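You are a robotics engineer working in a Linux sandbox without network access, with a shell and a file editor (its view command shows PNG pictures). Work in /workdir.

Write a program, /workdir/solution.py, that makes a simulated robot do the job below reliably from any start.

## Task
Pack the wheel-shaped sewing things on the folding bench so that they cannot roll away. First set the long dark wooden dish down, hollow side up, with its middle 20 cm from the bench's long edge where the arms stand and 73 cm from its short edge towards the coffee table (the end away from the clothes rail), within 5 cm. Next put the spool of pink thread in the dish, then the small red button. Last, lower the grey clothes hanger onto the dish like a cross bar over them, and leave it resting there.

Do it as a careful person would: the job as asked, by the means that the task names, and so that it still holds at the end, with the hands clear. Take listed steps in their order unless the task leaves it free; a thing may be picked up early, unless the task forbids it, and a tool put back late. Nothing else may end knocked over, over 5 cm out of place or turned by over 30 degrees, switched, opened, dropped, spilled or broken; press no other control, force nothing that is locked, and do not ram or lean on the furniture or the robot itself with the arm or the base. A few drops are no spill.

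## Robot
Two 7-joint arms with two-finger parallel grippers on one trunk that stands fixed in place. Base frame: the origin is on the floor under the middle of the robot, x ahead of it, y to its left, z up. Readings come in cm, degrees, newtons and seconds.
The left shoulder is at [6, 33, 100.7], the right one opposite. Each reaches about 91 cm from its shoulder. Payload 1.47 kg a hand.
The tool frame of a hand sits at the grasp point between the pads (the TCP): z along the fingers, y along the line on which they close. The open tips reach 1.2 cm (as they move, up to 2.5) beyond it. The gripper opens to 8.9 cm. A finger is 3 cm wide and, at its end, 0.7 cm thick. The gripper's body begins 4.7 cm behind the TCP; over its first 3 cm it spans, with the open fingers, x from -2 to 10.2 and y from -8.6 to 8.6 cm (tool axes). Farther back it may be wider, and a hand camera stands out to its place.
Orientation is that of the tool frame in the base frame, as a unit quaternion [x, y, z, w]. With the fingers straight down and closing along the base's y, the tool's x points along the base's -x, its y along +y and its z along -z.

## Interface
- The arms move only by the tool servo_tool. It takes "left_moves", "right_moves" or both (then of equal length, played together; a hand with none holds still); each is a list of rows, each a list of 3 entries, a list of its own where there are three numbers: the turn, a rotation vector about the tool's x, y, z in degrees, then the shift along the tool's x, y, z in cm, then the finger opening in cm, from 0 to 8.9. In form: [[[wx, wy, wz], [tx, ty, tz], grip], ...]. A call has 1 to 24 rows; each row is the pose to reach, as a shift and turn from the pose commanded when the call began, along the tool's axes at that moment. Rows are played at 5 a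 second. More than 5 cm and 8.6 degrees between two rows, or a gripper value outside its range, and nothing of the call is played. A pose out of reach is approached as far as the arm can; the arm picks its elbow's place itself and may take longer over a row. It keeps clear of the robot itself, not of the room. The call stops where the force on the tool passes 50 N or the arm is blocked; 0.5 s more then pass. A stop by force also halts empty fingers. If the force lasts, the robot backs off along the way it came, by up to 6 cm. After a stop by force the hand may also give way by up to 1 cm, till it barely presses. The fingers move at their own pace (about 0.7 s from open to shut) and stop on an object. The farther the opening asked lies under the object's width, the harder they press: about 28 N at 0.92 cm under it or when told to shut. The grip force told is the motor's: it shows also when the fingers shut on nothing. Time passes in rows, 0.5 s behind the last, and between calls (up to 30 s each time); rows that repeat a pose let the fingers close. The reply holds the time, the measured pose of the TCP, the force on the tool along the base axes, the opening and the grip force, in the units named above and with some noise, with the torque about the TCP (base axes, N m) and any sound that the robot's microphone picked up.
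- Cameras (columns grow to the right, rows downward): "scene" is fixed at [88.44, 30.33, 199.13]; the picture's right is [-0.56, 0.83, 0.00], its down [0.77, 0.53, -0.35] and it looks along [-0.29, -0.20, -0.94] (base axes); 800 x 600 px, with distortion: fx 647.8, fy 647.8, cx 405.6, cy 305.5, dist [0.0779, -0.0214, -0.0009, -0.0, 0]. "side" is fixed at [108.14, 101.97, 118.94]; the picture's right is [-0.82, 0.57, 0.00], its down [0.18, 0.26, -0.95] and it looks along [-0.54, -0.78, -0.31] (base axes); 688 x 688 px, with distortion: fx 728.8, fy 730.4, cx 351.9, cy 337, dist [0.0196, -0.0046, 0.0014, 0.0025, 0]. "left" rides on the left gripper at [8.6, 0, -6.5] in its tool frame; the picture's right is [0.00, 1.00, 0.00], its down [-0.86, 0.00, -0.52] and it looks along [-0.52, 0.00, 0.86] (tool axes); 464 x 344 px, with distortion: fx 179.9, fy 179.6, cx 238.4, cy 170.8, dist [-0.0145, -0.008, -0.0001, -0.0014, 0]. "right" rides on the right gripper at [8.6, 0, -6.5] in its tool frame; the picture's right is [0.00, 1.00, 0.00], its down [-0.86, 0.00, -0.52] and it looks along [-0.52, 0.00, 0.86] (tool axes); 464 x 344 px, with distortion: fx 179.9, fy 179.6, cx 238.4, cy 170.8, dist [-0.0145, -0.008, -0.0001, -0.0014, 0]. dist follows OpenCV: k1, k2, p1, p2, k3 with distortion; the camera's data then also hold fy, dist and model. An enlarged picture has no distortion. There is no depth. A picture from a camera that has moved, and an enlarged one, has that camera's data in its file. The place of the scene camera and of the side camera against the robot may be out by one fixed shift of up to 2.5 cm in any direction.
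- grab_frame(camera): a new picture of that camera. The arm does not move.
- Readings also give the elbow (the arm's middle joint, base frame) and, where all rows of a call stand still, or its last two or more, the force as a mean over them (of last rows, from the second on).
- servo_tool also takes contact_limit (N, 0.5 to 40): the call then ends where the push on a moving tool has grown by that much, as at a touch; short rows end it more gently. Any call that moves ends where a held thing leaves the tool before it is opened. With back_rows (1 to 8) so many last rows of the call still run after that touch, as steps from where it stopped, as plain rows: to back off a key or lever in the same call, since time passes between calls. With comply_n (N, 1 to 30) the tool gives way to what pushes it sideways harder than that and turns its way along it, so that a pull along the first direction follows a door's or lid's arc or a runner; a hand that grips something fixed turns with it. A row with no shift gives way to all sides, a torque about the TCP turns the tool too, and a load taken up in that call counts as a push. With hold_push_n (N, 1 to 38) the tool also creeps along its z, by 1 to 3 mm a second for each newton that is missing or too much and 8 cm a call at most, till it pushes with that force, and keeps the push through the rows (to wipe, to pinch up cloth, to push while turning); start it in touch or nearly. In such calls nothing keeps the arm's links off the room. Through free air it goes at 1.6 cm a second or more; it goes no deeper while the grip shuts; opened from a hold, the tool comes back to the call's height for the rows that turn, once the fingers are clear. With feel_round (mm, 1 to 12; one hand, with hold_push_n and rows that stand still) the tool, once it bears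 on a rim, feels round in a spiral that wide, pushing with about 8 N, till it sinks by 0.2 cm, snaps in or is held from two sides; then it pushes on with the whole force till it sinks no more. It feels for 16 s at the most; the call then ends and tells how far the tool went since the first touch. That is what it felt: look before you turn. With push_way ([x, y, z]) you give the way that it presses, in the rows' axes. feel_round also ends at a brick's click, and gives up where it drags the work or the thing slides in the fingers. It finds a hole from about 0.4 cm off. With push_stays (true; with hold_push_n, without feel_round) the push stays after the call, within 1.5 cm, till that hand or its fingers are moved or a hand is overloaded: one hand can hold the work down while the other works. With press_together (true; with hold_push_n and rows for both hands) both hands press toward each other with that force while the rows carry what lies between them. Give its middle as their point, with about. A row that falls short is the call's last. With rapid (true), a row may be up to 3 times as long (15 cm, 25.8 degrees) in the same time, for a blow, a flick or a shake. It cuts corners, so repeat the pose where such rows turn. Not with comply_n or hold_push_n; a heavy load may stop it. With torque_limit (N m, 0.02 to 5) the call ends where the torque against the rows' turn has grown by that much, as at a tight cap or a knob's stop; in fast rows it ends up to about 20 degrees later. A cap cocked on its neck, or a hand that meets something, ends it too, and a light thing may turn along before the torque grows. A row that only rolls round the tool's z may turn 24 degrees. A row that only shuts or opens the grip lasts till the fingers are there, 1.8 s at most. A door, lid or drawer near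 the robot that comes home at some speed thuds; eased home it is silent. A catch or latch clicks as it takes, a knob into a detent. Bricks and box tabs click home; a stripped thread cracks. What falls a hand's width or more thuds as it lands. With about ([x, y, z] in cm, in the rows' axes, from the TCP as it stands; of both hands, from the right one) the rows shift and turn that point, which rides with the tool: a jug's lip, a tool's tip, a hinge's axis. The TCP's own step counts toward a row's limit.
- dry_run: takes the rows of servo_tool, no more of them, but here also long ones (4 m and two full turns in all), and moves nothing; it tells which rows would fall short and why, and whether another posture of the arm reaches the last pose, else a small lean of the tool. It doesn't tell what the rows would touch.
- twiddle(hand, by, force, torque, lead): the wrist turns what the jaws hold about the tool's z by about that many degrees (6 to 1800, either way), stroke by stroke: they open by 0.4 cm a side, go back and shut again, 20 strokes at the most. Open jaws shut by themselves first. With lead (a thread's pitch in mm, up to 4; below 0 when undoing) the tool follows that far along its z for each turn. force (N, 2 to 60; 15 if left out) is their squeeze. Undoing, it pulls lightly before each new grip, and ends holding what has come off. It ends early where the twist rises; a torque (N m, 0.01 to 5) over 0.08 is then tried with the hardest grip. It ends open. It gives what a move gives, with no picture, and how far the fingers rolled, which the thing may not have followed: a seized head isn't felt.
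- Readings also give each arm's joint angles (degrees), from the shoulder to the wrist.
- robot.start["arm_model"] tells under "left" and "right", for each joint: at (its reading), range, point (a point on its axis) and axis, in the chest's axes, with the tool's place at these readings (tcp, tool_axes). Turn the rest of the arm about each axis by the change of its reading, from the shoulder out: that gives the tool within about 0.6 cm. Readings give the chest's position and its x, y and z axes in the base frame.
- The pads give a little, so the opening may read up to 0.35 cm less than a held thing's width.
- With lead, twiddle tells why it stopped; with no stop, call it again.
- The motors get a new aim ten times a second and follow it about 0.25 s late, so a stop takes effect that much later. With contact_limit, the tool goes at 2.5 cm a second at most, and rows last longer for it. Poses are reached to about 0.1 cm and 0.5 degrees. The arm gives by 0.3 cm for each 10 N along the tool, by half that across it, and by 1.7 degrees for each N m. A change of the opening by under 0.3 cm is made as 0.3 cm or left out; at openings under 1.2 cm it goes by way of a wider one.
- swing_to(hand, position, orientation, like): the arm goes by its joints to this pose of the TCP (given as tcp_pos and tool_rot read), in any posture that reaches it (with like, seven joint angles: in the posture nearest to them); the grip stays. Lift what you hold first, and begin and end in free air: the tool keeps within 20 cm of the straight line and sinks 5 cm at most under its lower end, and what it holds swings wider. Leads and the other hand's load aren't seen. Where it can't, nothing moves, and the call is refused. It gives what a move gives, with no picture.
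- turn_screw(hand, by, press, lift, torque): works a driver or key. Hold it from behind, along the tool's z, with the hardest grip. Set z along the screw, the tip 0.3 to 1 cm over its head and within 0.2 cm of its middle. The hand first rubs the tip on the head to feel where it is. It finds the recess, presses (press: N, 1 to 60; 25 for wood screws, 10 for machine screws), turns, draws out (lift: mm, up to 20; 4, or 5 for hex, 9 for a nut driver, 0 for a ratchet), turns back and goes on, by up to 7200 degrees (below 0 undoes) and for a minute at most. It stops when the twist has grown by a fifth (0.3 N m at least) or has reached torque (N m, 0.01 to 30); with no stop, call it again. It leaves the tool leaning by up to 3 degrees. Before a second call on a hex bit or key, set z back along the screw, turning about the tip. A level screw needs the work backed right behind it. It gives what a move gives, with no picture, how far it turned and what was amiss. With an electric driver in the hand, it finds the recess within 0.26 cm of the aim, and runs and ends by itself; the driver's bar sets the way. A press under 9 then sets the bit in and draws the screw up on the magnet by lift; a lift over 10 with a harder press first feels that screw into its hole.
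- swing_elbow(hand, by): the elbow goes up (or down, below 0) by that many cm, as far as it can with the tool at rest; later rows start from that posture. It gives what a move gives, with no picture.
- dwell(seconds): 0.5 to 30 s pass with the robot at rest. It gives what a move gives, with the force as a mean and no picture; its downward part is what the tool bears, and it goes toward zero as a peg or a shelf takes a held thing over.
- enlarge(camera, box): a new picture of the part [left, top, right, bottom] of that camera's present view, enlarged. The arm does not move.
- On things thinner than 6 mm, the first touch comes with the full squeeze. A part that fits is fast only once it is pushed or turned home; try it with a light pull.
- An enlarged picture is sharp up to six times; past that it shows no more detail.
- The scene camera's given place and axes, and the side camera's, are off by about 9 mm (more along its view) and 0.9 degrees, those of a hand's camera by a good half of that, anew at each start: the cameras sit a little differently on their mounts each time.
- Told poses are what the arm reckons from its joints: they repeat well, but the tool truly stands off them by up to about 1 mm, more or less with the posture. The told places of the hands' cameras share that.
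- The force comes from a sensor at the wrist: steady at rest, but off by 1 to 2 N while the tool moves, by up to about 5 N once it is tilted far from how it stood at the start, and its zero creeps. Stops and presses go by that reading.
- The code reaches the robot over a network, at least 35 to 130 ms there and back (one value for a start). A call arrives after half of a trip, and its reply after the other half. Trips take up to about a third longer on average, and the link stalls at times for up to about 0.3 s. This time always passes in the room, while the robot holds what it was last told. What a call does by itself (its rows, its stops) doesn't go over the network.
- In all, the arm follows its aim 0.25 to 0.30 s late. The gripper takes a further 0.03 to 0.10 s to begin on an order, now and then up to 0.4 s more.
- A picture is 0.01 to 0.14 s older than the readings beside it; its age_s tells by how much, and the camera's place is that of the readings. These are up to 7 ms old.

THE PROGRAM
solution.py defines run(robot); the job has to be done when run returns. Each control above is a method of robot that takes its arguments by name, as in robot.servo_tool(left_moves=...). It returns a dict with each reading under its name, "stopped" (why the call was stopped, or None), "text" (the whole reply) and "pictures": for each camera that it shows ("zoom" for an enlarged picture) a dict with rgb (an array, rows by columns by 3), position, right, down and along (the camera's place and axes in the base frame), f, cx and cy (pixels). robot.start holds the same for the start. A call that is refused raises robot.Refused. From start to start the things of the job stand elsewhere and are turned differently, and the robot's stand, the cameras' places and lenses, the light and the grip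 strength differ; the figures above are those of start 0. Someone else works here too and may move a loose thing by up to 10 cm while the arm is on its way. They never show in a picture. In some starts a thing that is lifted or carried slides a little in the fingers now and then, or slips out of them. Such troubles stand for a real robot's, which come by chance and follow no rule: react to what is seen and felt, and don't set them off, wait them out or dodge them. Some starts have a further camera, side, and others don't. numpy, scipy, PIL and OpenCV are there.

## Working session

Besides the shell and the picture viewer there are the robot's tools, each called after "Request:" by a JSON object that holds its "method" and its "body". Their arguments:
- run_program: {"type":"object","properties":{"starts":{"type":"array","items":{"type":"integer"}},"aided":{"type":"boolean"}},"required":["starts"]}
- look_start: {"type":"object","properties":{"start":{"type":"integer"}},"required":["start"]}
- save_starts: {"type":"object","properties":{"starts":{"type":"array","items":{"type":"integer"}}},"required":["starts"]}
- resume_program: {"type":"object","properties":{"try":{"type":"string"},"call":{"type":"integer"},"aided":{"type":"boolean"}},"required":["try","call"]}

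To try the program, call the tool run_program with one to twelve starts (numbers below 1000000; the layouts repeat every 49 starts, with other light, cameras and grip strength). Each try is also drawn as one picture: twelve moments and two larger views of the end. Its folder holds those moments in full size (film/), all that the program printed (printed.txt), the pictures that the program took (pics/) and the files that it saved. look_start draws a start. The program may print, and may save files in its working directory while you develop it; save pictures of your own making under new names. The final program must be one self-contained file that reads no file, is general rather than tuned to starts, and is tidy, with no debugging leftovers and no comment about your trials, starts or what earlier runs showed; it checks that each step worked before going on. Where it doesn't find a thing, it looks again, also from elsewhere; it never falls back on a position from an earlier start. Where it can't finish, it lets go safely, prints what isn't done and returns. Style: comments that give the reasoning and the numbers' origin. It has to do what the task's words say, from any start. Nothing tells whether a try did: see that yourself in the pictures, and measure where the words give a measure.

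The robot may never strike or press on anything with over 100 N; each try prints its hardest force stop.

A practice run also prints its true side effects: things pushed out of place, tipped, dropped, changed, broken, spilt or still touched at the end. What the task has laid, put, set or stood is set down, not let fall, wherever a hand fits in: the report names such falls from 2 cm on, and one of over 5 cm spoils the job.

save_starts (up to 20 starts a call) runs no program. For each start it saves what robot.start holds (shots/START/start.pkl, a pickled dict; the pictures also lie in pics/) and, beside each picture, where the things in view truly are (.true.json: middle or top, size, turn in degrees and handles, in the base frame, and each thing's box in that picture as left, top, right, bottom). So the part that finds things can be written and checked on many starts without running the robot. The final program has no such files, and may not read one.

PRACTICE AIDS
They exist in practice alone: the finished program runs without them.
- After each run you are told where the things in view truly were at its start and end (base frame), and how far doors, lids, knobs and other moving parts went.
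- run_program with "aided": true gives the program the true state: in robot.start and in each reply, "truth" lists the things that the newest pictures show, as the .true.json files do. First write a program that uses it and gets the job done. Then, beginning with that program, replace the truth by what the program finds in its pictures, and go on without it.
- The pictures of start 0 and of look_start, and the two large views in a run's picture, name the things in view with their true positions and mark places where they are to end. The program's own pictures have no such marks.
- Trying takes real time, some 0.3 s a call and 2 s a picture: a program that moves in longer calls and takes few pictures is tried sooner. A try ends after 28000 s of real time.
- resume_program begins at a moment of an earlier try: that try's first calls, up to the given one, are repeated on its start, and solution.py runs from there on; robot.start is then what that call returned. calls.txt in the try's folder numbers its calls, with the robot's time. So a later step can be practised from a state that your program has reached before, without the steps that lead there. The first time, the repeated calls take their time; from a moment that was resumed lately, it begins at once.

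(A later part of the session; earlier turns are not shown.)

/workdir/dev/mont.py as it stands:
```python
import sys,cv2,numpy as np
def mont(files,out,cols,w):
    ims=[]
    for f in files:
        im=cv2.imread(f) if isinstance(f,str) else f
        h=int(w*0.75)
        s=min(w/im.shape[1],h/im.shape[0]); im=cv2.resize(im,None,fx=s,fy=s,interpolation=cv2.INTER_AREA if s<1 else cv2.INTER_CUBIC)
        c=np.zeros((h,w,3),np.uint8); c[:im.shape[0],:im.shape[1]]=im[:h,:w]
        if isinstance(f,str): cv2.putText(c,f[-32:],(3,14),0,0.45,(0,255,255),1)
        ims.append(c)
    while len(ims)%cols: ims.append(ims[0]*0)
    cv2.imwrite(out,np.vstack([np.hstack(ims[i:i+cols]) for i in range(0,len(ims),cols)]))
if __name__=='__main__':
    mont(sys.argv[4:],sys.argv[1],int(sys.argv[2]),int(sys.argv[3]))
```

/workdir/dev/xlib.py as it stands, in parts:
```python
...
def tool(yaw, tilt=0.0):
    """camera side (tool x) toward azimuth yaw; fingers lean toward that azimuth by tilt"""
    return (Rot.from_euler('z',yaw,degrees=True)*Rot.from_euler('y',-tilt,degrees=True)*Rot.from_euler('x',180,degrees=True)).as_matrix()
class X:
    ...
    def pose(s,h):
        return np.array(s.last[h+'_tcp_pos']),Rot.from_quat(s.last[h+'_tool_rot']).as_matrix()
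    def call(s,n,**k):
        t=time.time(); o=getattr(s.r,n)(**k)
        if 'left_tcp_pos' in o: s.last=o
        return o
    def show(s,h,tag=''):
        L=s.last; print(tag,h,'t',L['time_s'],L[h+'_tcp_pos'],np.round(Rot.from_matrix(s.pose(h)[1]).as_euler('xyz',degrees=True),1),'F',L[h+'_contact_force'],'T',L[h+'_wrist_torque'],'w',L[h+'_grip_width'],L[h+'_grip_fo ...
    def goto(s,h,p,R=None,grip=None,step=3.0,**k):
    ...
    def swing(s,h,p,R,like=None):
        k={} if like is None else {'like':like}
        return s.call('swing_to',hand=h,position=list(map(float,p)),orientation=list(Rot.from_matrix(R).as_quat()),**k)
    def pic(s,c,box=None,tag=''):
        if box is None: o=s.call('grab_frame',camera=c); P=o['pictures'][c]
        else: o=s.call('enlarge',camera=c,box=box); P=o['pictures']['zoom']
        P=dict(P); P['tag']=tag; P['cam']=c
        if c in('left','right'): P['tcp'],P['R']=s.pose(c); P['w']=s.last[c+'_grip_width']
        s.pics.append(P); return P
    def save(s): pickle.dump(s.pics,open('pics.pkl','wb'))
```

View /workdir/dev/m1.png

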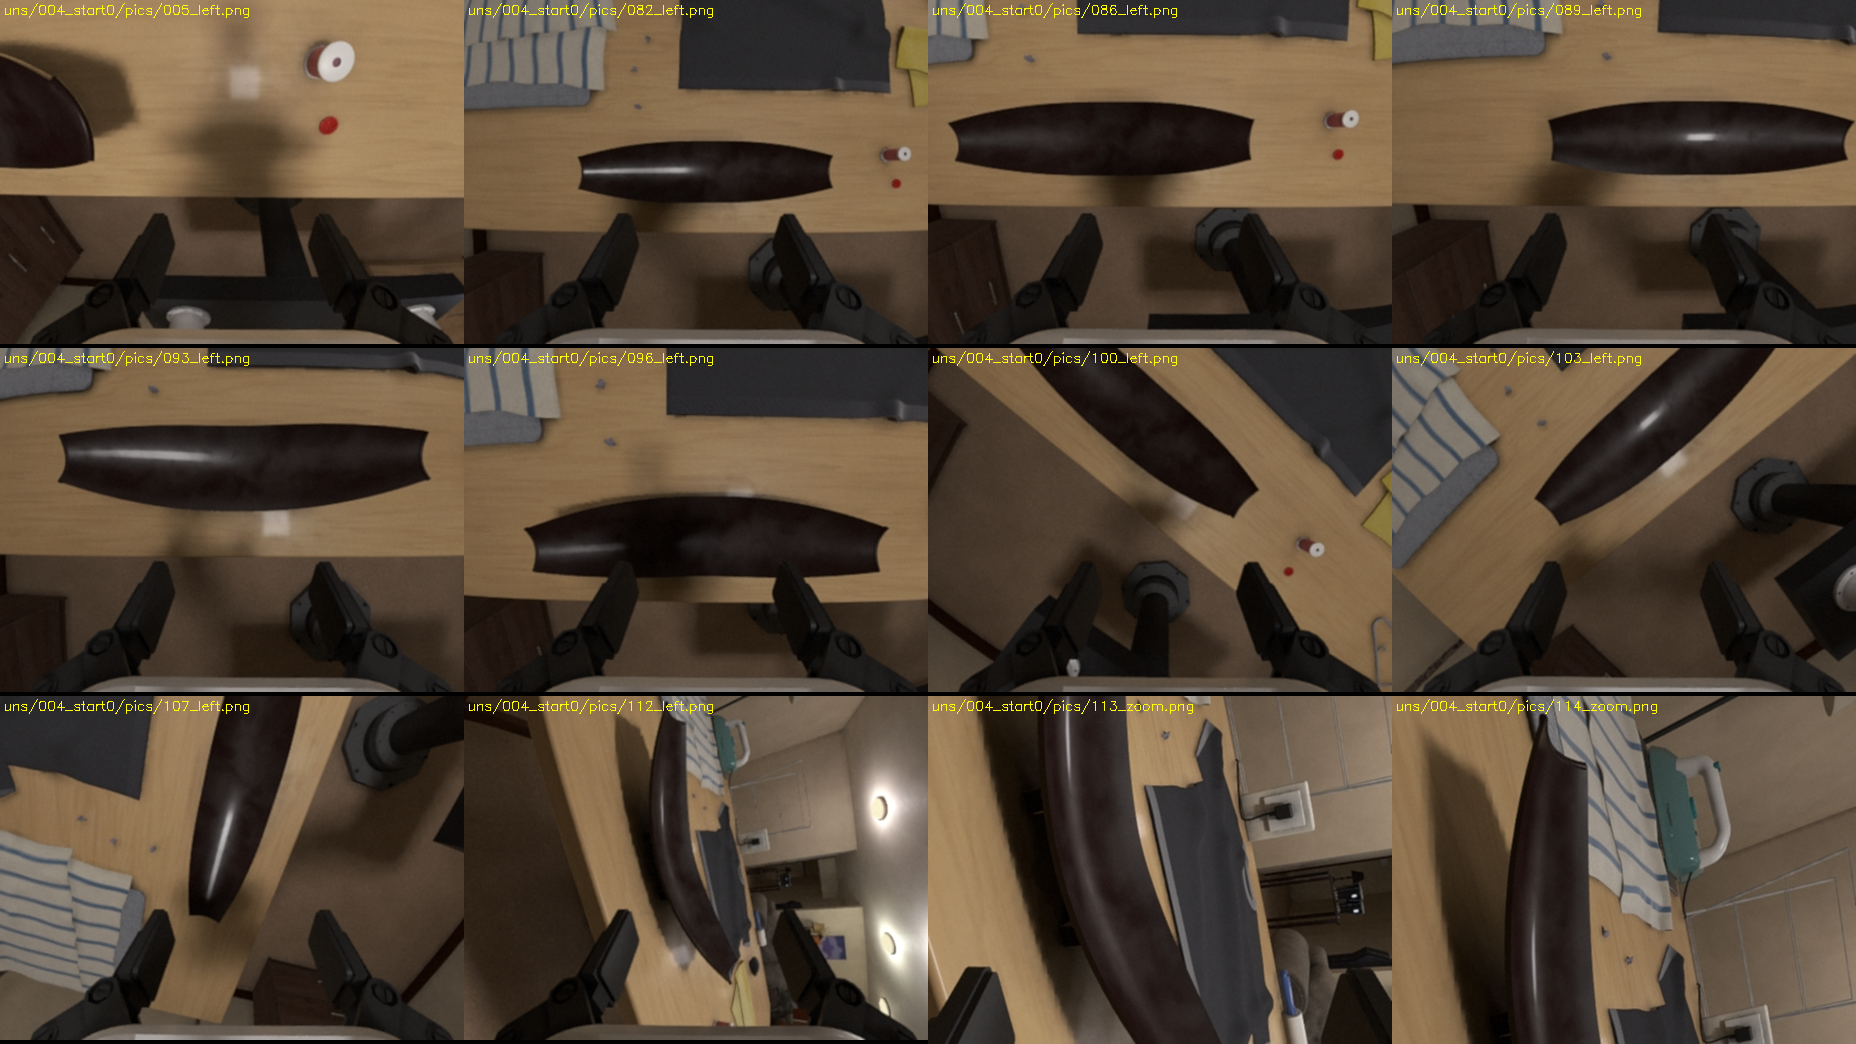

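```bash
cd /workdir; cat > dev/cal.py <<'E'
import numpy as np, cv2, pickle
from scipy.spatial.transform import Rotation as Rot
from scipy.optimize import least_squares
class Cam:
    def __init__(s,P,c=None):
        s.P=P; s.pos=np.array(P['position'],float); s.A=np.array([P['right'],P['down'],P['along']],float).T
        s.A=Rot.from_matrix(s.A).as_matrix()
        if c is not None:
            s.pos=s.pos+P['R']@c[:3]; s.A=s.A@Rot.from_rotvec(np.radians(c[3:6])).as_matrix()
        s.K=np.array([[P['f'],0,P['cx']],[0,P.get('fy',P['f']),P['cy']],[0,0,1]]); s.d=np.array(P.get('dist',np.zeros(5)),float)
    def proj(s,X):
        q=(np.atleast_2d(X)-s.pos)@s.A; x=q[:,0]/q[:,2]; y=q[:,1]/q[:,2]; r=x*x+y*y; k1,k2,p1,p2,k3=s.d
        g=1+r*(k1+r*(k2+r*k3))
        return np.c_[s.K[0,0]*(x*g+2*p1*x*y+p2*(r+2*x*x))+s.K[0,2], s.K[1,1]*(y*g+p1*(r+2*y*y)+2*p2*x*y)+s.K[1,2]]
    def ray(s,uv):
        n=cv2.undistortPointsIter(np.array(uv,float).reshape(-1,1,2),s.K,s.d,None,None,(3,30,1e-9)).reshape(-1,2)
        d=np.c_[n,np.ones(len(n))]@s.A.T; return d/np.linalg.norm(d,axis=1)[:,None]
    def onz(s,uv,z):
        d=s.ray(uv); return s.pos+d*((z-s.pos[2])/d[:,2])[:,None]
def ba(pics,z=76):
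    sift=cv2.SIFT_create(contrastThreshold=0.008); F=[]
    for P in pics:
        c=Cam(P); res=0.12
        xs=np.arange(48,100,res); ys=np.arange(-70,95,res); X,Y=np.meshgrid(xs,ys); W=np.c_[X.ravel(),Y.ravel(),np.full(X.size,z)]
        q=(W-c.pos)@c.A; ok=(q[:,2]>0.5*np.linalg.norm(q,axis=1)); uv=c.proj(W); uv[~ok]=-10
        m=uv.reshape(*X.shape,2).astype(np.float32); g=cv2.remap(cv2.cvtColor(P['rgb'],cv2.COLOR_RGB2GRAY),m[...,0],m[...,1],cv2.INTER_CUBIC)
        mask=((m[...,0]>4)&(m[...,0]<460)&(m[...,1]>4)&(m[...,1]<195)).astype(np.uint8)
        k,d=sift.detectAndCompute(g,mask); p=np.array([a.pt for a in k]); Wp=np.c_[48+p[:,0]*res,-70+p[:,1]*res,np.full(len(p),z)]
        F.append((c.proj(Wp),d,Wp))
    M=[]
    for i in range(len(pics)):
        for j in range(i):
            for a,b in cv2.BFMatcher().knnMatch(F[i][1],F[j][1],k=2):
                if a.distance<0.7*b.distance and np.linalg.norm(F[i][2][a.queryIdx]-F[j][2][a.trainIdx])<3: M.append((i,j,*F[i][0][a.queryIdx],*F[j][0][a.trainIdx]))
    M=np.array(M); I=M[:,0].astype(int); J=M[:,1].astype(int)
    def rays(c):
        C=[Cam(P,c) for P in pics]; o=np.array([k.pos for k in C]); d1=np.zeros((len(M),3)); d2=d1.copy()
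        for n,k in enumerate(C):
            if (I==n).any(): d1[I==n]=k.ray(M[I==n,2:4])
            if (J==n).any(): d2[J==n]=k.ray(M[J==n,4:6])
        return o[I],d1,o[J],d2
    def res(c):
        o1,d1,o2,d2=rays(c); a=o1+d1*((z-o1[:,2])/d1[:,2])[:,None]; b=o2+d2*((z-o2[:,2])/d2[:,2])[:,None]
        return np.r_[((a-b)[:,:2]).ravel(),c*0.05]
    r=least_squares(res,np.zeros(6),loss='soft_l1',f_scale=0.1); r=least_squares(res,r.x,loss='cauchy',f_scale=0.05)
    print(len(M),'matches',np.round(r.x,3),'med',np.median(abs(res(np.zeros(6)))),np.median(abs(r.fun)))
    return r.x
if __name__=='__main__':
    pics=pickle.load(open('runs/004_start0/pics.pkl','rb'))
    top=[P for P in pics if P['tag'] in('top','fing')]
    c=ba(top); np.save('dev/c0.npy',c)
    for P in top:
        C=Cam(P,c); r=P['rgb'].astype(float); red=(r[...,0]>2.5*r[...,1])&(r[...,0]>70)
        n,l,st,ce=cv2.connectedComponentsWithStats(red.astype(np.uint8))
        print([np.round(C.onz([ce[k]],76.4)[0],2) for k in range(1,n) if st[k,4]>15], np.round((Cam(P).pos-P['tcp'])@P['R'],2))
    P=top[0]; C=Cam(P,c); im=cv2.resize(P['rgb'][...,::-1],None,fx=4,fy=4,interpolation=cv2.INTER_CUBIC); im=(255*(im/255)**0.5).astype(np.uint8)
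    for sy in(1,-1):
        for a,b in [((1.5,4.44,1.13),(-1.5,4.44,1.13)),((1.5,4.44,1.13),(1.5,5.14,1.13)),((1.5,4.44,1.13),(1.5,4.44,-3)),((-1.5,4.44,1.13),(-1.5,4.44,-3))]:
            uv=(C.proj(P['tcp']+(np.array([a,b])*[1,sy,1])@P['R'].T)+0.5)*4-0.5; cv2.line(im,tuple(uv[0].round().astype(int)),tuple(uv[1].round().astype(int)),(0,255,0),1)
    cv2.imwrite('dev/m1.png',im[760:,300:1600])
E
python3 dev/cal.py
```

```text
357 matches [ 0.441 -0.29  -0.016  0.098 -0.286 -0.218] med 0.2757952880991468 0.15037362754615913
[array([63.09,  8.62, 76.4 ])] [ 8.57 -0.1  -6.46]
[array([63.04,  8.54, 76.4 ])] [ 8.63 -0.12 -6.49]
[array([63.05,  8.58, 76.4 ])] [ 8.57 -0.07 -6.49]
[] [ 8.56 -0.08 -6.48]
[] [ 8.58 -0.09 -6.49]
[] [ 8.56 -0.12 -6.48]
[array([62.93,  8.66, 76.4 ])] [ 8.64 -0.1  -6.45]
[] [ 8.53 -0.04 -6.5 ]
[] [ 8.52  0.01 -6.47]
```

View /workdir/dev/m1.png

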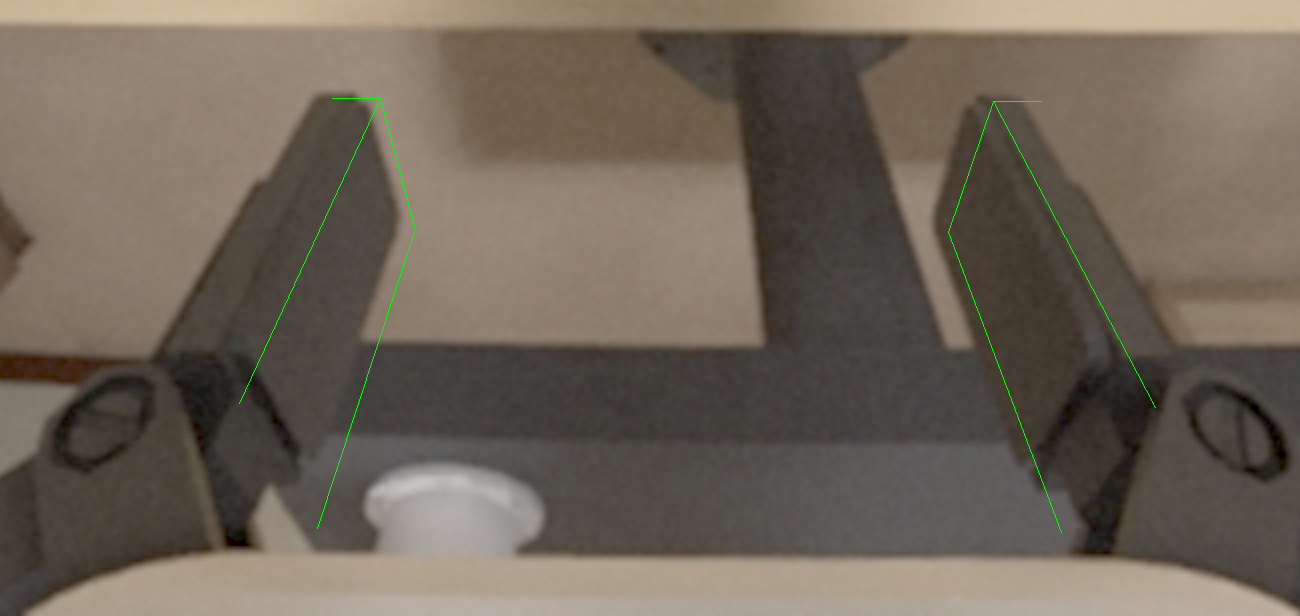

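```bash
cd /workdir; cat > dev/dishfit.py <<'E'
import sys; sys.path.insert(0,'dev')
from cal import *
from scipy.ndimage import map_coordinates
pics=pickle.load(open('runs/004_start0/pics.pkl','rb'))
top=[P for P in pics if P['tag'] in('top',)]
c=np.array([0.44,-0.03,0,0.1,0,-0.1])
def rim(m,n=41):
    # m: half-length, w0,w2,w4, h0,h2,h4, end sag dz, end du
    t=np.linspace(-1,1,n); L=m[0]; w=m[1]+m[2]*t**2+m[3]*t**4; h=m[4]+m[5]*t**2+m[6]*t**4
    s=np.linspace(-1,1,9)[1:-1]; e=np.c_[L-m[8]*(1-s*s),-s*w[-1],h[-1]-m[7]*(1-s*s)]
    a=np.r_[np.c_[L*t,w,h],e]; return np.r_[a,a*[-1,-1,1]]
def world(p,m):
    q=rim(m); a=np.radians(p[2]); return np.c_[p[0]+q[:,0]*np.cos(a)-q[:,1]*np.sin(a),p[1]+q[:,0]*np.sin(a)+q[:,1]*np.cos(a),76+q[:,2]]
x=np.r_[65.6,50.9,90,21.5,6.2,-3.5,0,5,4.3,0,1,0]
for rng in (12,6,4,3):
    obs=[]
    for P in top:
        C=Cam(P,c); uv=C.proj(world(x[:3],x[3:])); t=np.roll(uv,-1,0)-np.roll(uv,1,0); n=np.c_[t[:,1],-t[:,0]]; n/=np.linalg.norm(n,axis=1)[:,None]
        if np.mean(np.sum(n*(uv-uv.mean(0)),1)>0)<0.5: n=-n
        s=np.arange(-rng-1,rng+1.01,0.25); g=P['rgb'][...,0].astype(float); pts=uv[:,None]+s[None,:,None]*n[:,None]
        pr=map_coordinates(g,[pts[...,1],pts[...,0]],order=1); d=pr[:,8:]-pr[:,:-8]; k=d.argmax(1); off=s[4:-4][k]
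        ok=(d.max(1)>40)&(uv[:,0]>8)&(uv[:,0]<456)&(uv[:,1]>8)&(uv[:,1]<335)
        obs.append((C,ok,uv+n*off[:,None],n))
    f=lambda x:np.concatenate([np.sum((C.proj(world(x[:3],x[3:]))-e)*n,1)[ok] for C,ok,e,n in obs])
    r=least_squares(f,x,loss='soft_l1',f_scale=0.3); x=r.x; print(np.round(x,2),np.median(abs(r.fun)),len(r.fun))
from mont import mont
ims=[]
for P in [p for p in pics if p['tag']=='side'][9:12]+[pickle.load(open('runs/003_start0/pics.pkl','rb'))[8]]:
    C=Cam(P,c if P['cam']=='left' else None); im=(255*(P['rgb'][...,::-1]/255)**0.55).astype(np.uint8); im=cv2.resize(im,None,fx=2,fy=2,interpolation=cv2.INTER_CUBIC)
    for u in C.proj(world(x[:3],x[3:])): cv2.circle(im,(int(u[0]*2+1),int(u[1]*2+1)),1,(0,255,0),-1)
    ims.append(im)
mont(ims,'dev/m1.png',2,800)
E
python3 dev/dishfit.py
```

```text
[65.59 50.63 90.38 21.31  6.13 -2.25 -1.27  3.62  6.47 -0.92  1.33 -0.46] 0.488877434007312 604
[65.59 50.64 90.39 21.45  6.13 -2.31 -1.2   3.59  6.8  -1.35  1.13 -0.26] 0.541637078615238 614
[65.59 50.65 90.4  21.47  6.13 -2.3  -1.21  3.6   6.69 -1.25  1.12 -0.23] 0.5233899044415137 617
[65.59 50.64 90.4  21.44  6.12 -2.28 -1.22  3.6   6.64 -1.18  1.15 -0.27] 0.5005659250453994 615
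```

View /workdir/dev/m1.png

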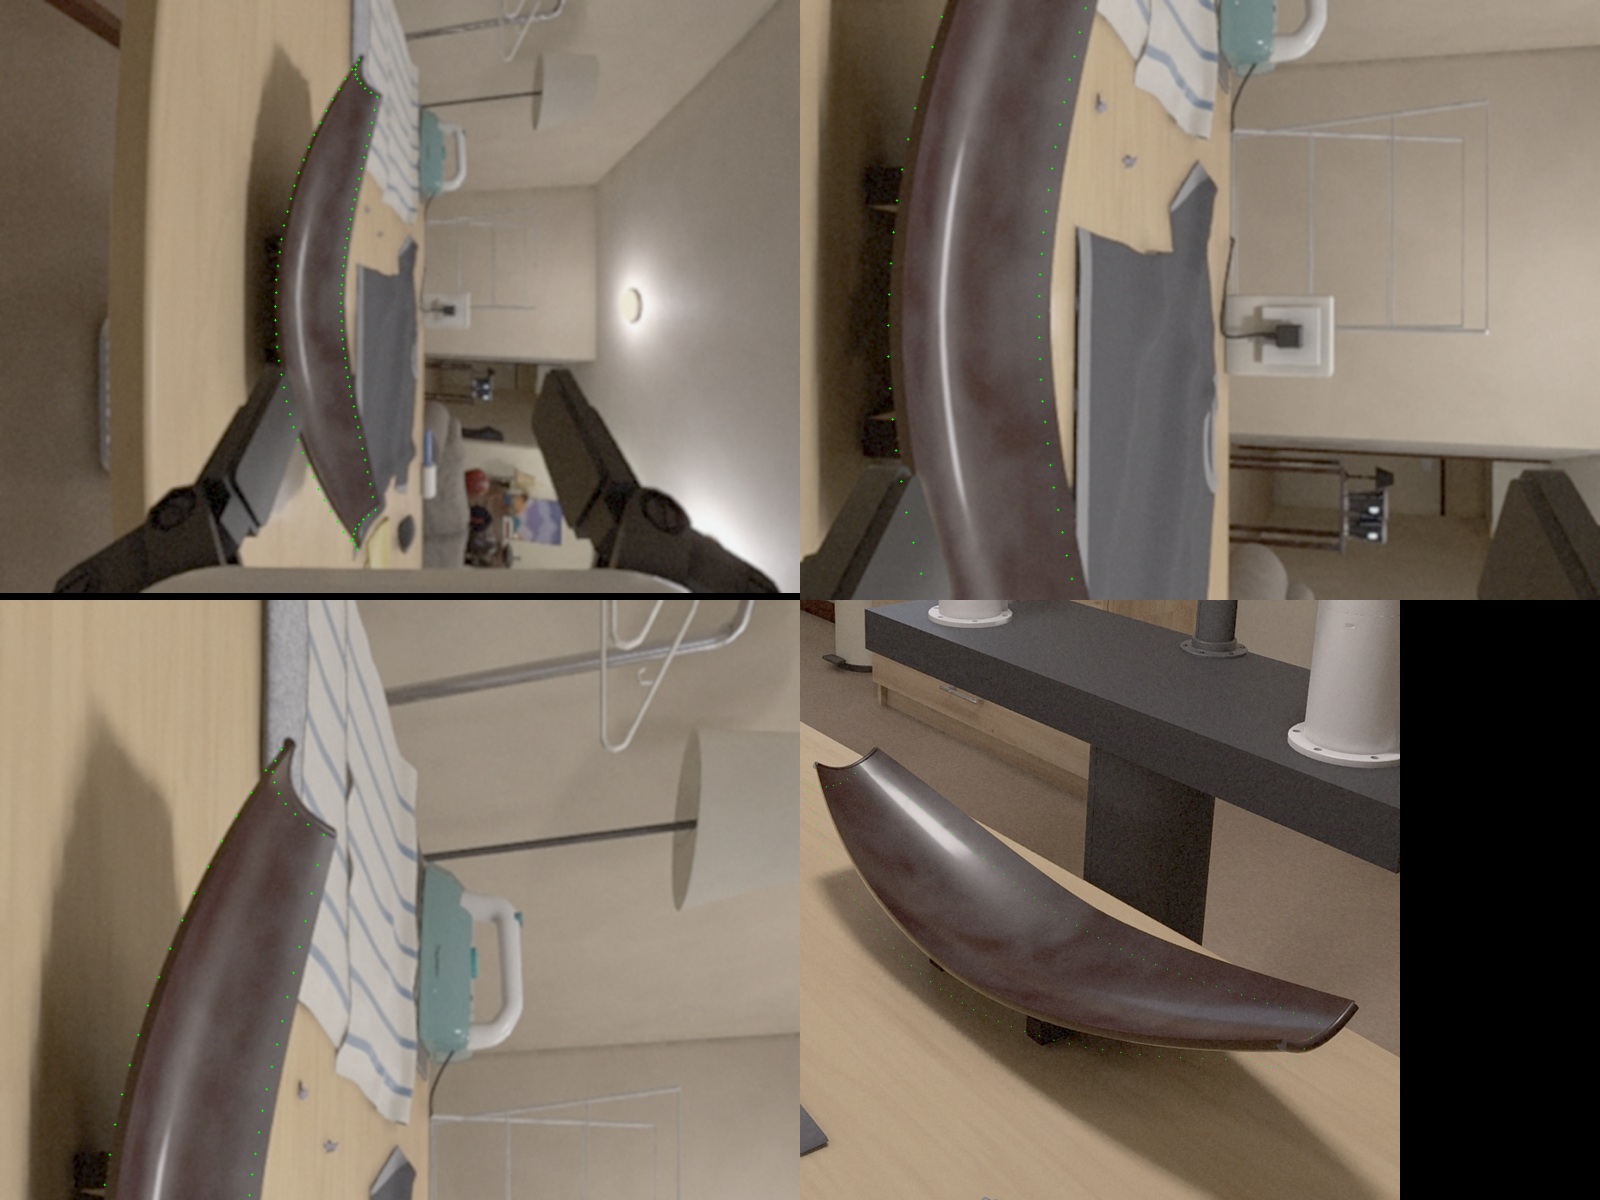

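```bash
cd /workdir; cat > dev/e3.py <<'E'
def rimR(t):
    t=np.radians(t); z=np.array([np.sin(t),0,-np.cos(t)]); x=np.array([0,1.,0]); return np.c_[x,np.cross(z,x),z]
def run(robot):
    x=X(robot); h='left'
    x.swing(h,[62,22,100],rimR(50),like=[0,0,0,100,0,40,90]); x.show(h)
    x.swing('right',[40,-45,115],tool(0,25),like=[0,0,0,70,0,60,0])
    for t in (50,55,60,65):
        x.goto(h,[72,22,83],rimR(t),grip=2.4); x.call('dwell',seconds=1)
        o=x.goto(h,[72,22,77],step=0.3,contact_limit=3); x.show(h,f'T{t}')
        x.goto(h,[72,22,83])
    x.goto(h,[55,22,95],rimR(58)); x.goto(h,[54,50.9,88],rimR(58)); x.show(h)
    R=rimR(58); g=np.array([65.6-6.1,50.9,79.75])
    x.goto(h,g-4*R[:,2],R); x.pic(h); x.pic('side',[280,330,660,600])
    x.goto(h,g,R,step=0.3,contact_limit=3); x.show(h,'in'); x.pic(h); x.pic('side',[380,380,660,620])
    x.goto(h,g,R,grip=0); x.call('dwell',seconds=1); x.show(h,'shut'); x.pic(h); P=x.pic('side',[380,380,660,620]); print(x.last.get('truth'))
    x.goto(h,g+[0,0,5],R,step=0.5); x.call('dwell',seconds=1); x.show(h,'up'); x.pic(h); x.pic('side',[280,280,688,620]); print(x.last.get('truth'))
    x.goto(h,g+[0,-10,7],R,step=1.5); x.call('dwell',seconds=3); x.show(h,'moved'); x.pic(h); x.pic('side',[280,280,688,620]); print(x.last.get('truth'))
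    x.goto(h,g+[0,-10,2],R,step=1)
    x.goto(h,g+[0,-10,-1],R,step=0.2,contact_limit=4); x.show(h,'down'); x.pic(h); print(x.last.get('truth'))
    p=x.pose(h)[0]
    x.goto(h,p,R,grip=2.4); x.call('dwell',seconds=1); x.show(h,'open'); x.pic(h); print(x.last.get('truth'))
    x.goto(h,p-5*R[:,2],R,step=1); x.goto(h,p+[-8,0,15],R); x.pic(h)
    x.save()
E
cat dev/xlib.py dev/e3.py > solution.py
```

```text
(no output)
```

Request:
{"method": "run_program", "body": {"starts": [0], "aided": true}}

```text
start 0: the program ran to its end; ended at 70 s after 47 calls; force stops 0; side effects: none; picture: runs/005_start0/film.png
truly, at the start (base frame, cm): wooden dish middle [65.6, 50.9, 80.6], turned -90.0 degrees; front of the bench top [65.0, 0.0, 76.0], turned -90.0 degrees; thread spool middle [69.3, 10.6, 78.1], turned 26.0 degrees; button middle [63.0, 8.0, 76.2], turned 135.0 degrees; clothes hanger middle [59.2, -40.0, 76.4], turned -90.0 degrees
truly, at the end (base frame, cm): wooden dish middle [65.5, 41.0, 80.6], turned -92.0 degrees; front of the bench top [65.0, 0.0, 76.0], turned -90.0 degrees; thread spool middle [69.3, 10.6, 78.1], turned 26.0 degrees; button middle [63.0, 8.0, 76.2], turned 135.0 degrees; clothes hanger middle [59.2, -40.0, 76.4], turned -90.0 degrees; lint wad middle [80.0, 65.5, 76.4], turned -90.0 degrees
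78.1], 'size': [2.8, 2.8, 4.3], 'yaw': 26.0, 'tilt': 0, 'foot_top_z': [76.0, 80.3]}, {'name': 'button', 'centre': [63.0, 8.0, 76.2], 'size': [2.2, 2.1, 0.4], 'yaw': 135.0, 'tilt': 0, 'foot_top_z': [76.0, 76.4]}, {'name': 'clothes hanger', 'centre': [59.2, -40.0, 76.4], 'size': [43.0, 0.7, 22.2], 'yaw': -90.0, 'tilt': 90, 'foot_top_z': [76.0, 76.7]}, {'name': 'lint wad', 'centre': [80.0, 65.5, 76.4], 'size': [1.7, 1.3, 0.9], 'yaw': -90.0, 'tilt': 6, 'foot_top_z': [75.9, 76.9]}]
down left t 62.5 [59.46, 41.01, 80.98] [121.7  -0.2  89.8] F [-0.6, -0.5, -0.8] T [0.09, -0.02, 0.05] w 0.8 28.4 q [-152.2, -50.6, 131.1, 140.1, -25.9, -68.1, 128.4] stopped in row 7 (left hand): the force on the tool changed by as much as was asked; the commanded pose now lies on the row's line, as far along as the tool got
[{'name': 'wooden dish', 'centre': [66.2, 40.9, 81.0], 'size': [43.0, 12.4, 9.3], 'yaw': -92.0, 'tilt': 7, 'foot_top_z': [75.7, 86.4]}, {'name': 'front of the bench', 'top': [65.0, 0.0, 76.0], 'size': [20.0, 20.0], 'yaw': -90.0}, {'name': 'thread spool', 'centre': [69.3, 10.6, 78.1], 'size': [2.8, 2.8, 4.3], 'yaw': 26.0, 'tilt': 0, 'foot_top_z': [76.0, 80.3]}, {'name': 'button', 'centre': [63.0, 8.0, 76.2], 'size': [2.2, 2.1, 0.4], 'yaw': 135.0, 'tilt': 0, 'foot_top_z': [76.0, 76.4]}, {'name': 'clothes hanger', 'centre': [59.2, -40.0, 76.4], 'size': [43.0, 0.7, 22.2], 'yaw': -90.0, 'tilt': 90, 'foot_top_z': [76.0, 76.7]}, {'name': 'lint wad', 'centre': [80.0, 65.5, 76.4], 'size': [1.7, 1.3, 0.9], 'yaw': -90.0, 'tilt': 6, 'foot_top_z': [75.9, 76.9]}]
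open left t 65.5 [59.52, 40.92, 80.96] [122.4   0.2  89.9] F [-0.7, -0.5, -0.8] T [0.05, -0.02, 0.04] w 2.35 1.0 q [-152.2, -50.1, 130.9, 140.0, -26.9, -67.2, 129.0] None
[{'name': 'wooden dish', 'centre': [65.8, 41.0, 80.8], 'size': [43.0, 12.4, 9.3], 'yaw': -92.0, 'tilt': 3, 'foot_top_z': [75.9, 85.7]}, {'name': 'front of the bench', 'top': [65.0, 0.0, 76.0], 'size': [20.0, 20.0], 'yaw': -90.0}, {'name': 'thread spool', 'centre': [69.3, 10.6, 78.1], 'size': [2.8, 2.8, 4.3], 'yaw': 26.0, 'tilt': 0, 'foot_top_z': [76.0, 80.3]}, {'name': 'button', 'centre': [63.0, 8.0, 76.2], 'size': [2.2, 2.1, 0.4], 'yaw': 135.0, 'tilt': 0, 'foot_top_z': [76.0, 76.4]}, {'name': 'clothes hanger', 'centre': [59.2, -40.0, 76.4], 'size': [43.0, 0.7, 22.2], 'yaw': -90.0, 'tilt': 90, 'foot_top_z': [76.0, 76.7]}, {'name': 'lint wad', 'centre': [80.0, 65.5, 76.4], 'size': [1.7, 1.3, 0.9], 'yaw': -90.0, 'tilt': 6, 'foot_top_z': [75.9, 76.9]}]
```

```bash
cd /workdir; cut -c1-175 runs/005_start0/printed.txt;  python3 dev/mont.py dev/m1.png 4 464 $(ls runs/005_start0/pics/*.png | tail -13 | head -12); python3 -c "
import cv2,numpy as np
im=cv2.imread('dev/m1.png'); cv2.imwrite('dev/m1.png',(255*(im/255)**0.6).astype(np.uint8))"
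```

```text
 left t 2.7 [61.96, 21.98, 99.94] [1.30e+02 1.00e-01 9.02e+01] F [-0.3, -0.2, 0.3] T [0.05, -0.01, 0.01] w 8.88 0.0 q [-71.7, -11.4, 78.2, 136.8, -30.7, -4.7, 133.4] None
T50 left t 12.7 [71.99, 22.07, 78.98] [130.2  -0.3  90. ] F [0.1, 0.0, 1.1] T [0.11, 0.07, -0.01] w 2.35 0.1 q [-136.9, -51.6, 138.1, 114.5, -22.1, -28.3, 142.1] stopped in ro
T55 left t 20.1 [72.0, 21.99, 79.0] [125.2  -0.2  90.1] F [0.2, -0.3, 1.4] T [0.15, 0.09, 0.02] w 2.35 0.0 q [-132.6, -56.7, 134.4, 115.9, -13.8, -35.0, 140.9] stopped in row 
T60 left t 27.3 [71.98, 22.07, 79.2] [ 1.202e+02 -1.000e-01  9.000e+01] F [-0.2, -0.2, 1.2] T [0.14, 0.08, 0.03] w 2.35 0.0 q [-130.0, -61.3, 132.6, 116.7, -6.3, -41.0, 139.7]
T65 left t 34.0 [71.97, 22.0, 79.7] [115.4   0.   90.1] F [-0.1, -0.1, 1.6] T [0.15, 0.12, 0.03] w 2.35 0.1 q [-128.0, -65.2, 131.5, 116.9, 0.6, -45.7, 138.6] stopped in row 1
 left t 39.9 [53.88, 51.0, 88.06] [122.2  -0.2  89.9] F [-0.2, -0.1, 0.2] T [0.07, 0.0, 0.04] w 2.35 0.0 q [-166.3, -37.0, 121.7, 142.4, -51.1, -68.8, 126.4] None
in left t 44.7 [59.57, 50.9, 79.79] [1.22e+02 1.00e-01 8.99e+01] F [-0.2, -0.1, 0.1] T [0.06, -0.02, 0.01] w 2.35 0.1 q [-170.8, -56.1, 132.4, 128.5, -37.6, -72.2, 129.7] None
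shut left t 47.8 [59.57, 50.79, 80.02] [120.7  -0.3  89.7] F [0.8, -1.4, 3.9] T [0.09, -0.53, -0.13] w 0.97 27.9 q [-170.6, -56.6, 132.6, 128.9, -36.0, -73.5, 128.6] None
[{'name': 'wooden dish', 'centre': [66.1, 50.6, 80.7], 'size': [43.0, 12.4, 9.3], 'yaw': -94.0, 'tilt': 1, 'foot_top_z': [75.9, 85.5]}, {'name': 'front of the bench', 'top': [
up left t 52.1 [59.48, 51.02, 84.42] [123.2   0.3  90.2] F [0.0, -0.1, -3.0] T [0.06, 0.17, 0.01] w 0.8 27.9 q [-167.6, -47.5, 126.8, 130.7, -45.7, -66.9, 133.6] None
[{'name': 'wooden dish', 'centre': [66.3, 51.0, 83.7], 'size': [43.0, 12.4, 9.3], 'yaw': -93.0, 'tilt': 16, 'foot_top_z': [77.0, 90.4]}, {'name': 'front of the bench', 'top': 
moved left t 58.7 [59.53, 40.87, 86.72] [122.1   0.   90.2] F [-0.2, -0.1, -2.9] T [0.06, 0.17, 0.01] w 0.8 28.1 q [-147.2, -38.1, 123.7, 143.3, -34.0, -59.5, 129.2] None
[{'name': 'wooden dish', 'centre': [66.3, 40.8, 86.1], 'size': [43.0, 12.4, 9.3], 'yaw': -93.0, 'tilt': 15, 'foot_top_z': [79.6, 92.6]}, {'name': 'front of the bench', 'top': 
down left t 62.5 [59.46, 41.01, 80.98] [121.7  -0.2  89.8] F [-0.6, -0.5, -0.8] T [0.09, -0.02, 0.05] w 0.8 28.4 q [-152.2, -50.6, 131.1, 140.1, -25.9, -68.1, 128.4] stopped i
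[{'name': 'wooden dish', 'centre': [66.2, 40.9, 81.0], 'size': [43.0, 12.4, 9.3], 'yaw': -92.0, 'tilt': 7, 'foot_top_z': [75.7, 86.4]}, {'name': 'front of the bench', 'top': [
open left t 65.5 [59.52, 40.92, 80.96] [122.4   0.2  89.9] F [-0.7, -0.5, -0.8] T [0.05, -0.02, 0.04] w 2.35 1.0 q [-152.2, -50.1, 130.9, 140.0, -26.9, -67.2, 129.0] None
[{'name': 'wooden dish', 'centre': [65.8, 41.0, 80.8], 'size': [43.0, 12.4, 9.3], 'yaw': -92.0, 'tilt': 3, 'foot_top_z': [75.9, 85.7]}, {'name': 'front of the bench', 'top': [
```

View /workdir/dev/m1.png

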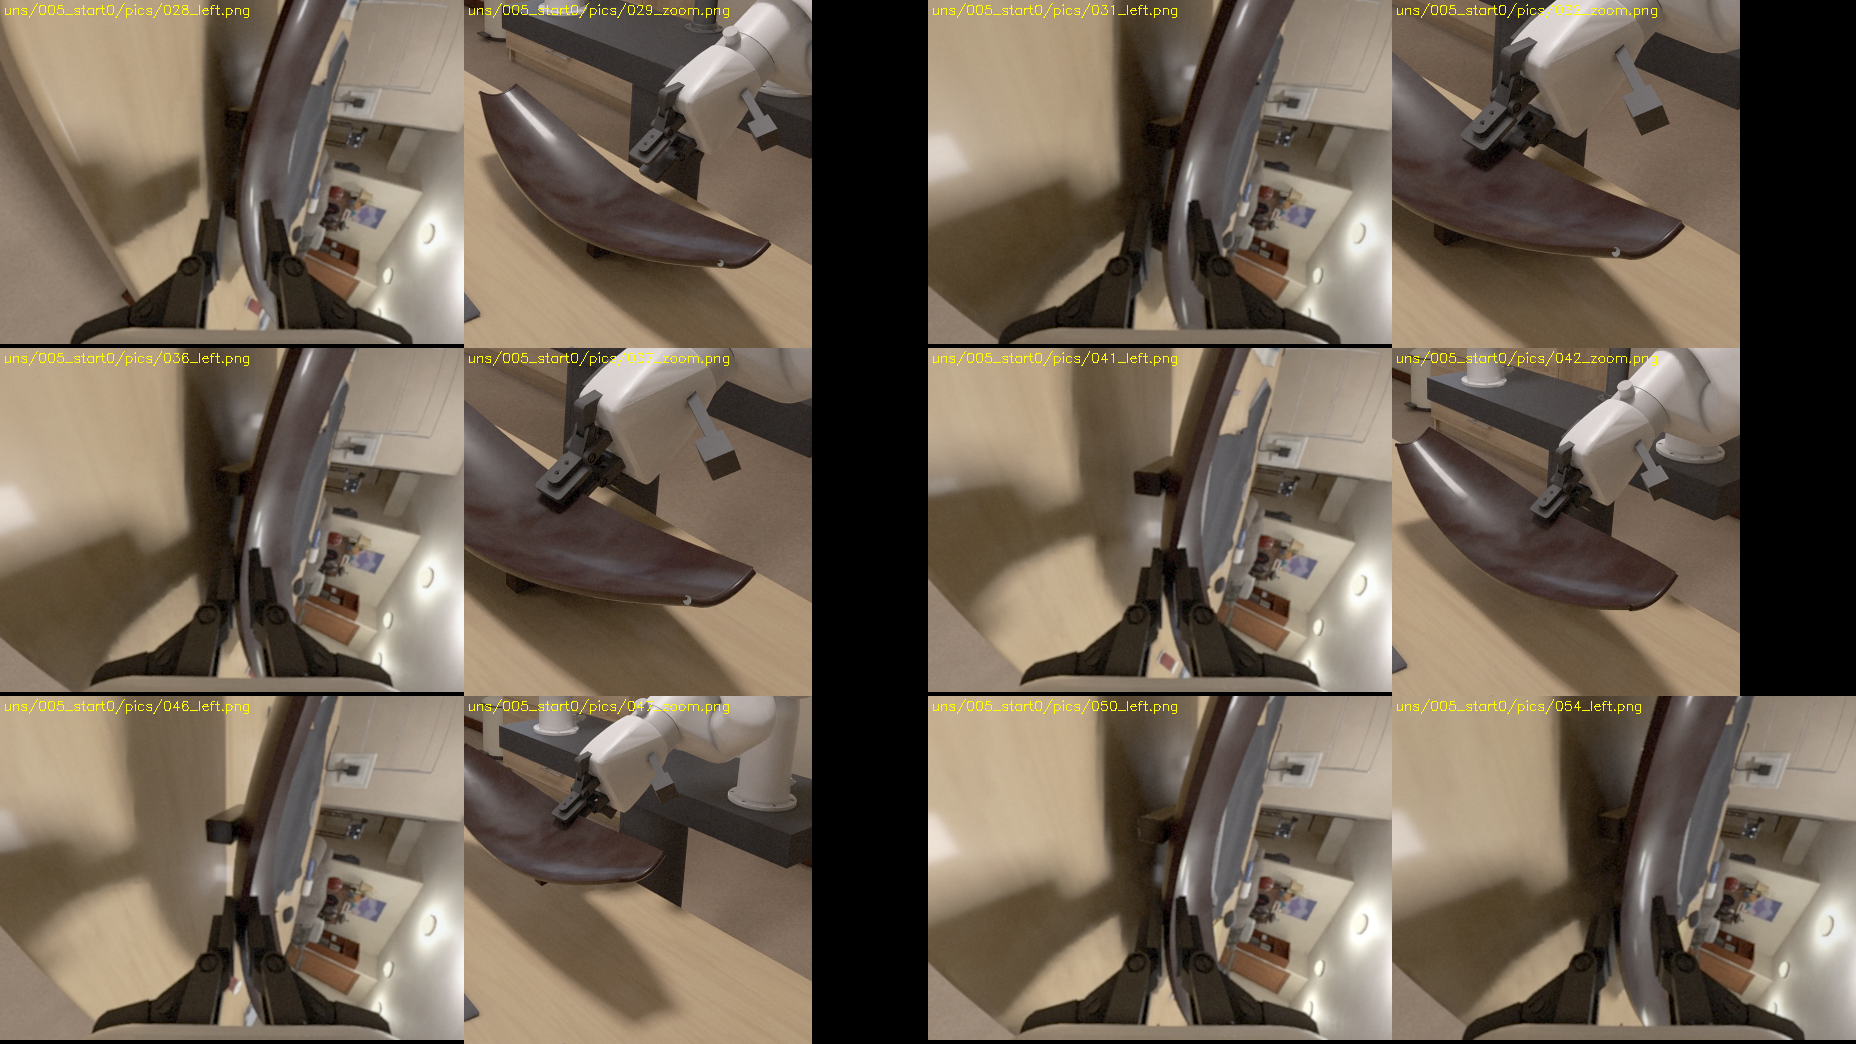

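```bash
cd /workdir; cat > dev/e4.py <<'E'
def tr(x,names):
    print('   ',[(t['name'],t['centre'],t['yaw'],t['tilt']) for t in x.last.get('truth',[]) if t['name'] in names])
def run(robot):
    x=X(robot)
    for h,o in (('left','right'),('right','left')):
        sg=1 if h=='left' else -1
        x.swing(o,[45,-sg*45,115],tool(0,25),like=[0,0,0,90,0,60,0])
        x.swing(h,[58,8,95],tool(-sg*20,25),like=[20,20,0,90,0,40,0]); x.show(h)
        for yaw,tl,d in [(0,30,14),(0,30,30),(50,20,14),(-50,20,14),(70,5,20),(-70,5,20),(0,0,14),(0,45,22)]:
            R=tool(yaw,tl); a=R@[-0.518,0,0.855]; cp=np.array([64,8,78])-d*a-R@[0.86,0,0.52]*d*0.1
            x.goto(h,cp-R@[8.6,0,-6.5],R); x.call('dwell',seconds=0.7); x.show(h); x.pic(h,tag='cal')
        x.pic(h,[120,180,356,300],tag='fz')
    h='right'
    for yaw,tl,cp in [(0,31,(58,-40,110)),(0,31,(62,-40,100)),(0,31,(55,-40,96)),(0,31,(62,-52,96)),(0,31,(62,-28,96))]:
        R=tool(yaw,tl); x.goto(h,np.array(cp)-R@[8.6,0,-6.5],R); x.call('dwell',seconds=0.7); x.pic(h,tag='hanger')
    # hanger by its bar
    x.swing(h,[69.9,-45,90],tool(90,0),like=[0,40,0,60,0,80,-90]); x.show(h)
    x.goto(h,[69.9,-45,80],tool(90,0),grip=3); x.pic(h)
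    x.goto(h,[69.9,-45,77],step=0.3,contact_limit=3); x.show(h,'touch'); p=x.pose(h)[0]+[0,0,0.12]
    x.goto(h,p); x.goto(h,p,grip=0); x.call('dwell',seconds=1); x.show(h,'shut'); x.pic(h); tr(x,['clothes hanger'])
    x.goto(h,p+[0,0,5],step=1); x.call('dwell',seconds=1); x.show(h,'up'); x.pic(h); tr(x,['clothes hanger'])
    x.call('dwell',seconds=15); x.show(h,'up'); x.pic(h); tr(x,['clothes hanger'])
    x.goto(h,p-[0,0,1],step=0.3,contact_limit=2); x.show(h,'down'); p=x.pose(h)[0]; x.goto(h,p,grip=3); x.call('dwell',seconds=1); x.goto(h,p+[0,0,15])
    x.swing(h,[45,-45,115],tool(0,25),like=[0,0,0,90,0,60,0])
    h='left'
    R=tool(-20,15); tip=R@[0,0,2.2]
    x.swing(h,np.array([69.3,10.6,88])-tip,R,like=[20,40,0,60,0,60,0]); x.show(h)
    x.goto(h,np.array([69.3,10.6,77.2])-tip,R,grip=5,step=0.5,contact_limit=3); p=x.pose(h)[0]; x.pic(h)
    x.goto(h,p,grip=2.2); x.call('dwell',seconds=1); x.show(h,'shut'); x.pic(h); tr(x,['thread spool'])
    x.goto(h,p+[0,0,11],step=1); x.call('dwell',seconds=1); x.show(h,'up'); x.pic(h); tr(x,['thread spool'])
    q=np.array([65.6,49,77.2+2.1])-tip
    x.goto(h,q+[0,0,9],tool(0,15)); x.goto(h,q+[0,0,3]); x.pic(h); x.goto(h,q-[0,0,1],step=0.2,contact_limit=1.5); x.show(h,'down'); x.pic(h); tr(x,['thread spool'])
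    p=x.pose(h)[0]; x.goto(h,p,grip=4.2); x.call('dwell',seconds=1); x.goto(h,p+[0,0,12],step=1); x.pic(h); tr(x,['thread spool'])
    R=tool(-20,10); tip=R@[-0.9,0,2.4]
    x.goto(h,np.array([63,8,88])-tip,R); x.goto(h,np.array([63,8,78])-tip,R,grip=3.6); x.pic(h)
    x.goto(h,np.array([63,8,75])-tip,step=0.2,contact_limit=3); x.show(h,'touch'); p=x.pose(h)[0]+[0,0,0.1]
    x.goto(h,p); x.goto(h,p,grip=1.5); x.call('dwell',seconds=1); x.show(h,'shut'); x.pic(h); tr(x,['button'])
    x.goto(h,p+[0,0,11],step=1); x.call('dwell',seconds=1); x.show(h,'up'); x.pic(h); tr(x,['button'])
    R=tool(0,10); q=np.array([65.6,54,76+2.3])-R@[-0.9,0,2.4]
    x.goto(h,q+[0,0,9],R); x.goto(h,q+[0,0,2]); x.pic(h); x.goto(h,q-[0,0,1],step=0.2,contact_limit=1.5); x.show(h,'down'); x.pic(h); tr(x,['button'])
    p=x.pose(h)[0]; x.goto(h,p,grip=3.0); x.call('dwell',seconds=1); x.goto(h,p+[0,0,12],step=1); x.pic(h); tr(x,['thread spool','button'])
    R=tool(0,31); x.goto(h,np.array([63,51,105])-R@[8.6,0,-6.5],R,grip=8.9); x.pic(h); x.pic('side',[280,330,660,600])
    print(x.call('dry_run',left_moves=[[[0,0,0],[0,0,10],8],[[0,0,0],[40,0,30],8]]).items().__repr__()[:900])
    x.save()
E
cat dev/xlib.py dev/e4.py > solution.py
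```

```text
(no output)
```

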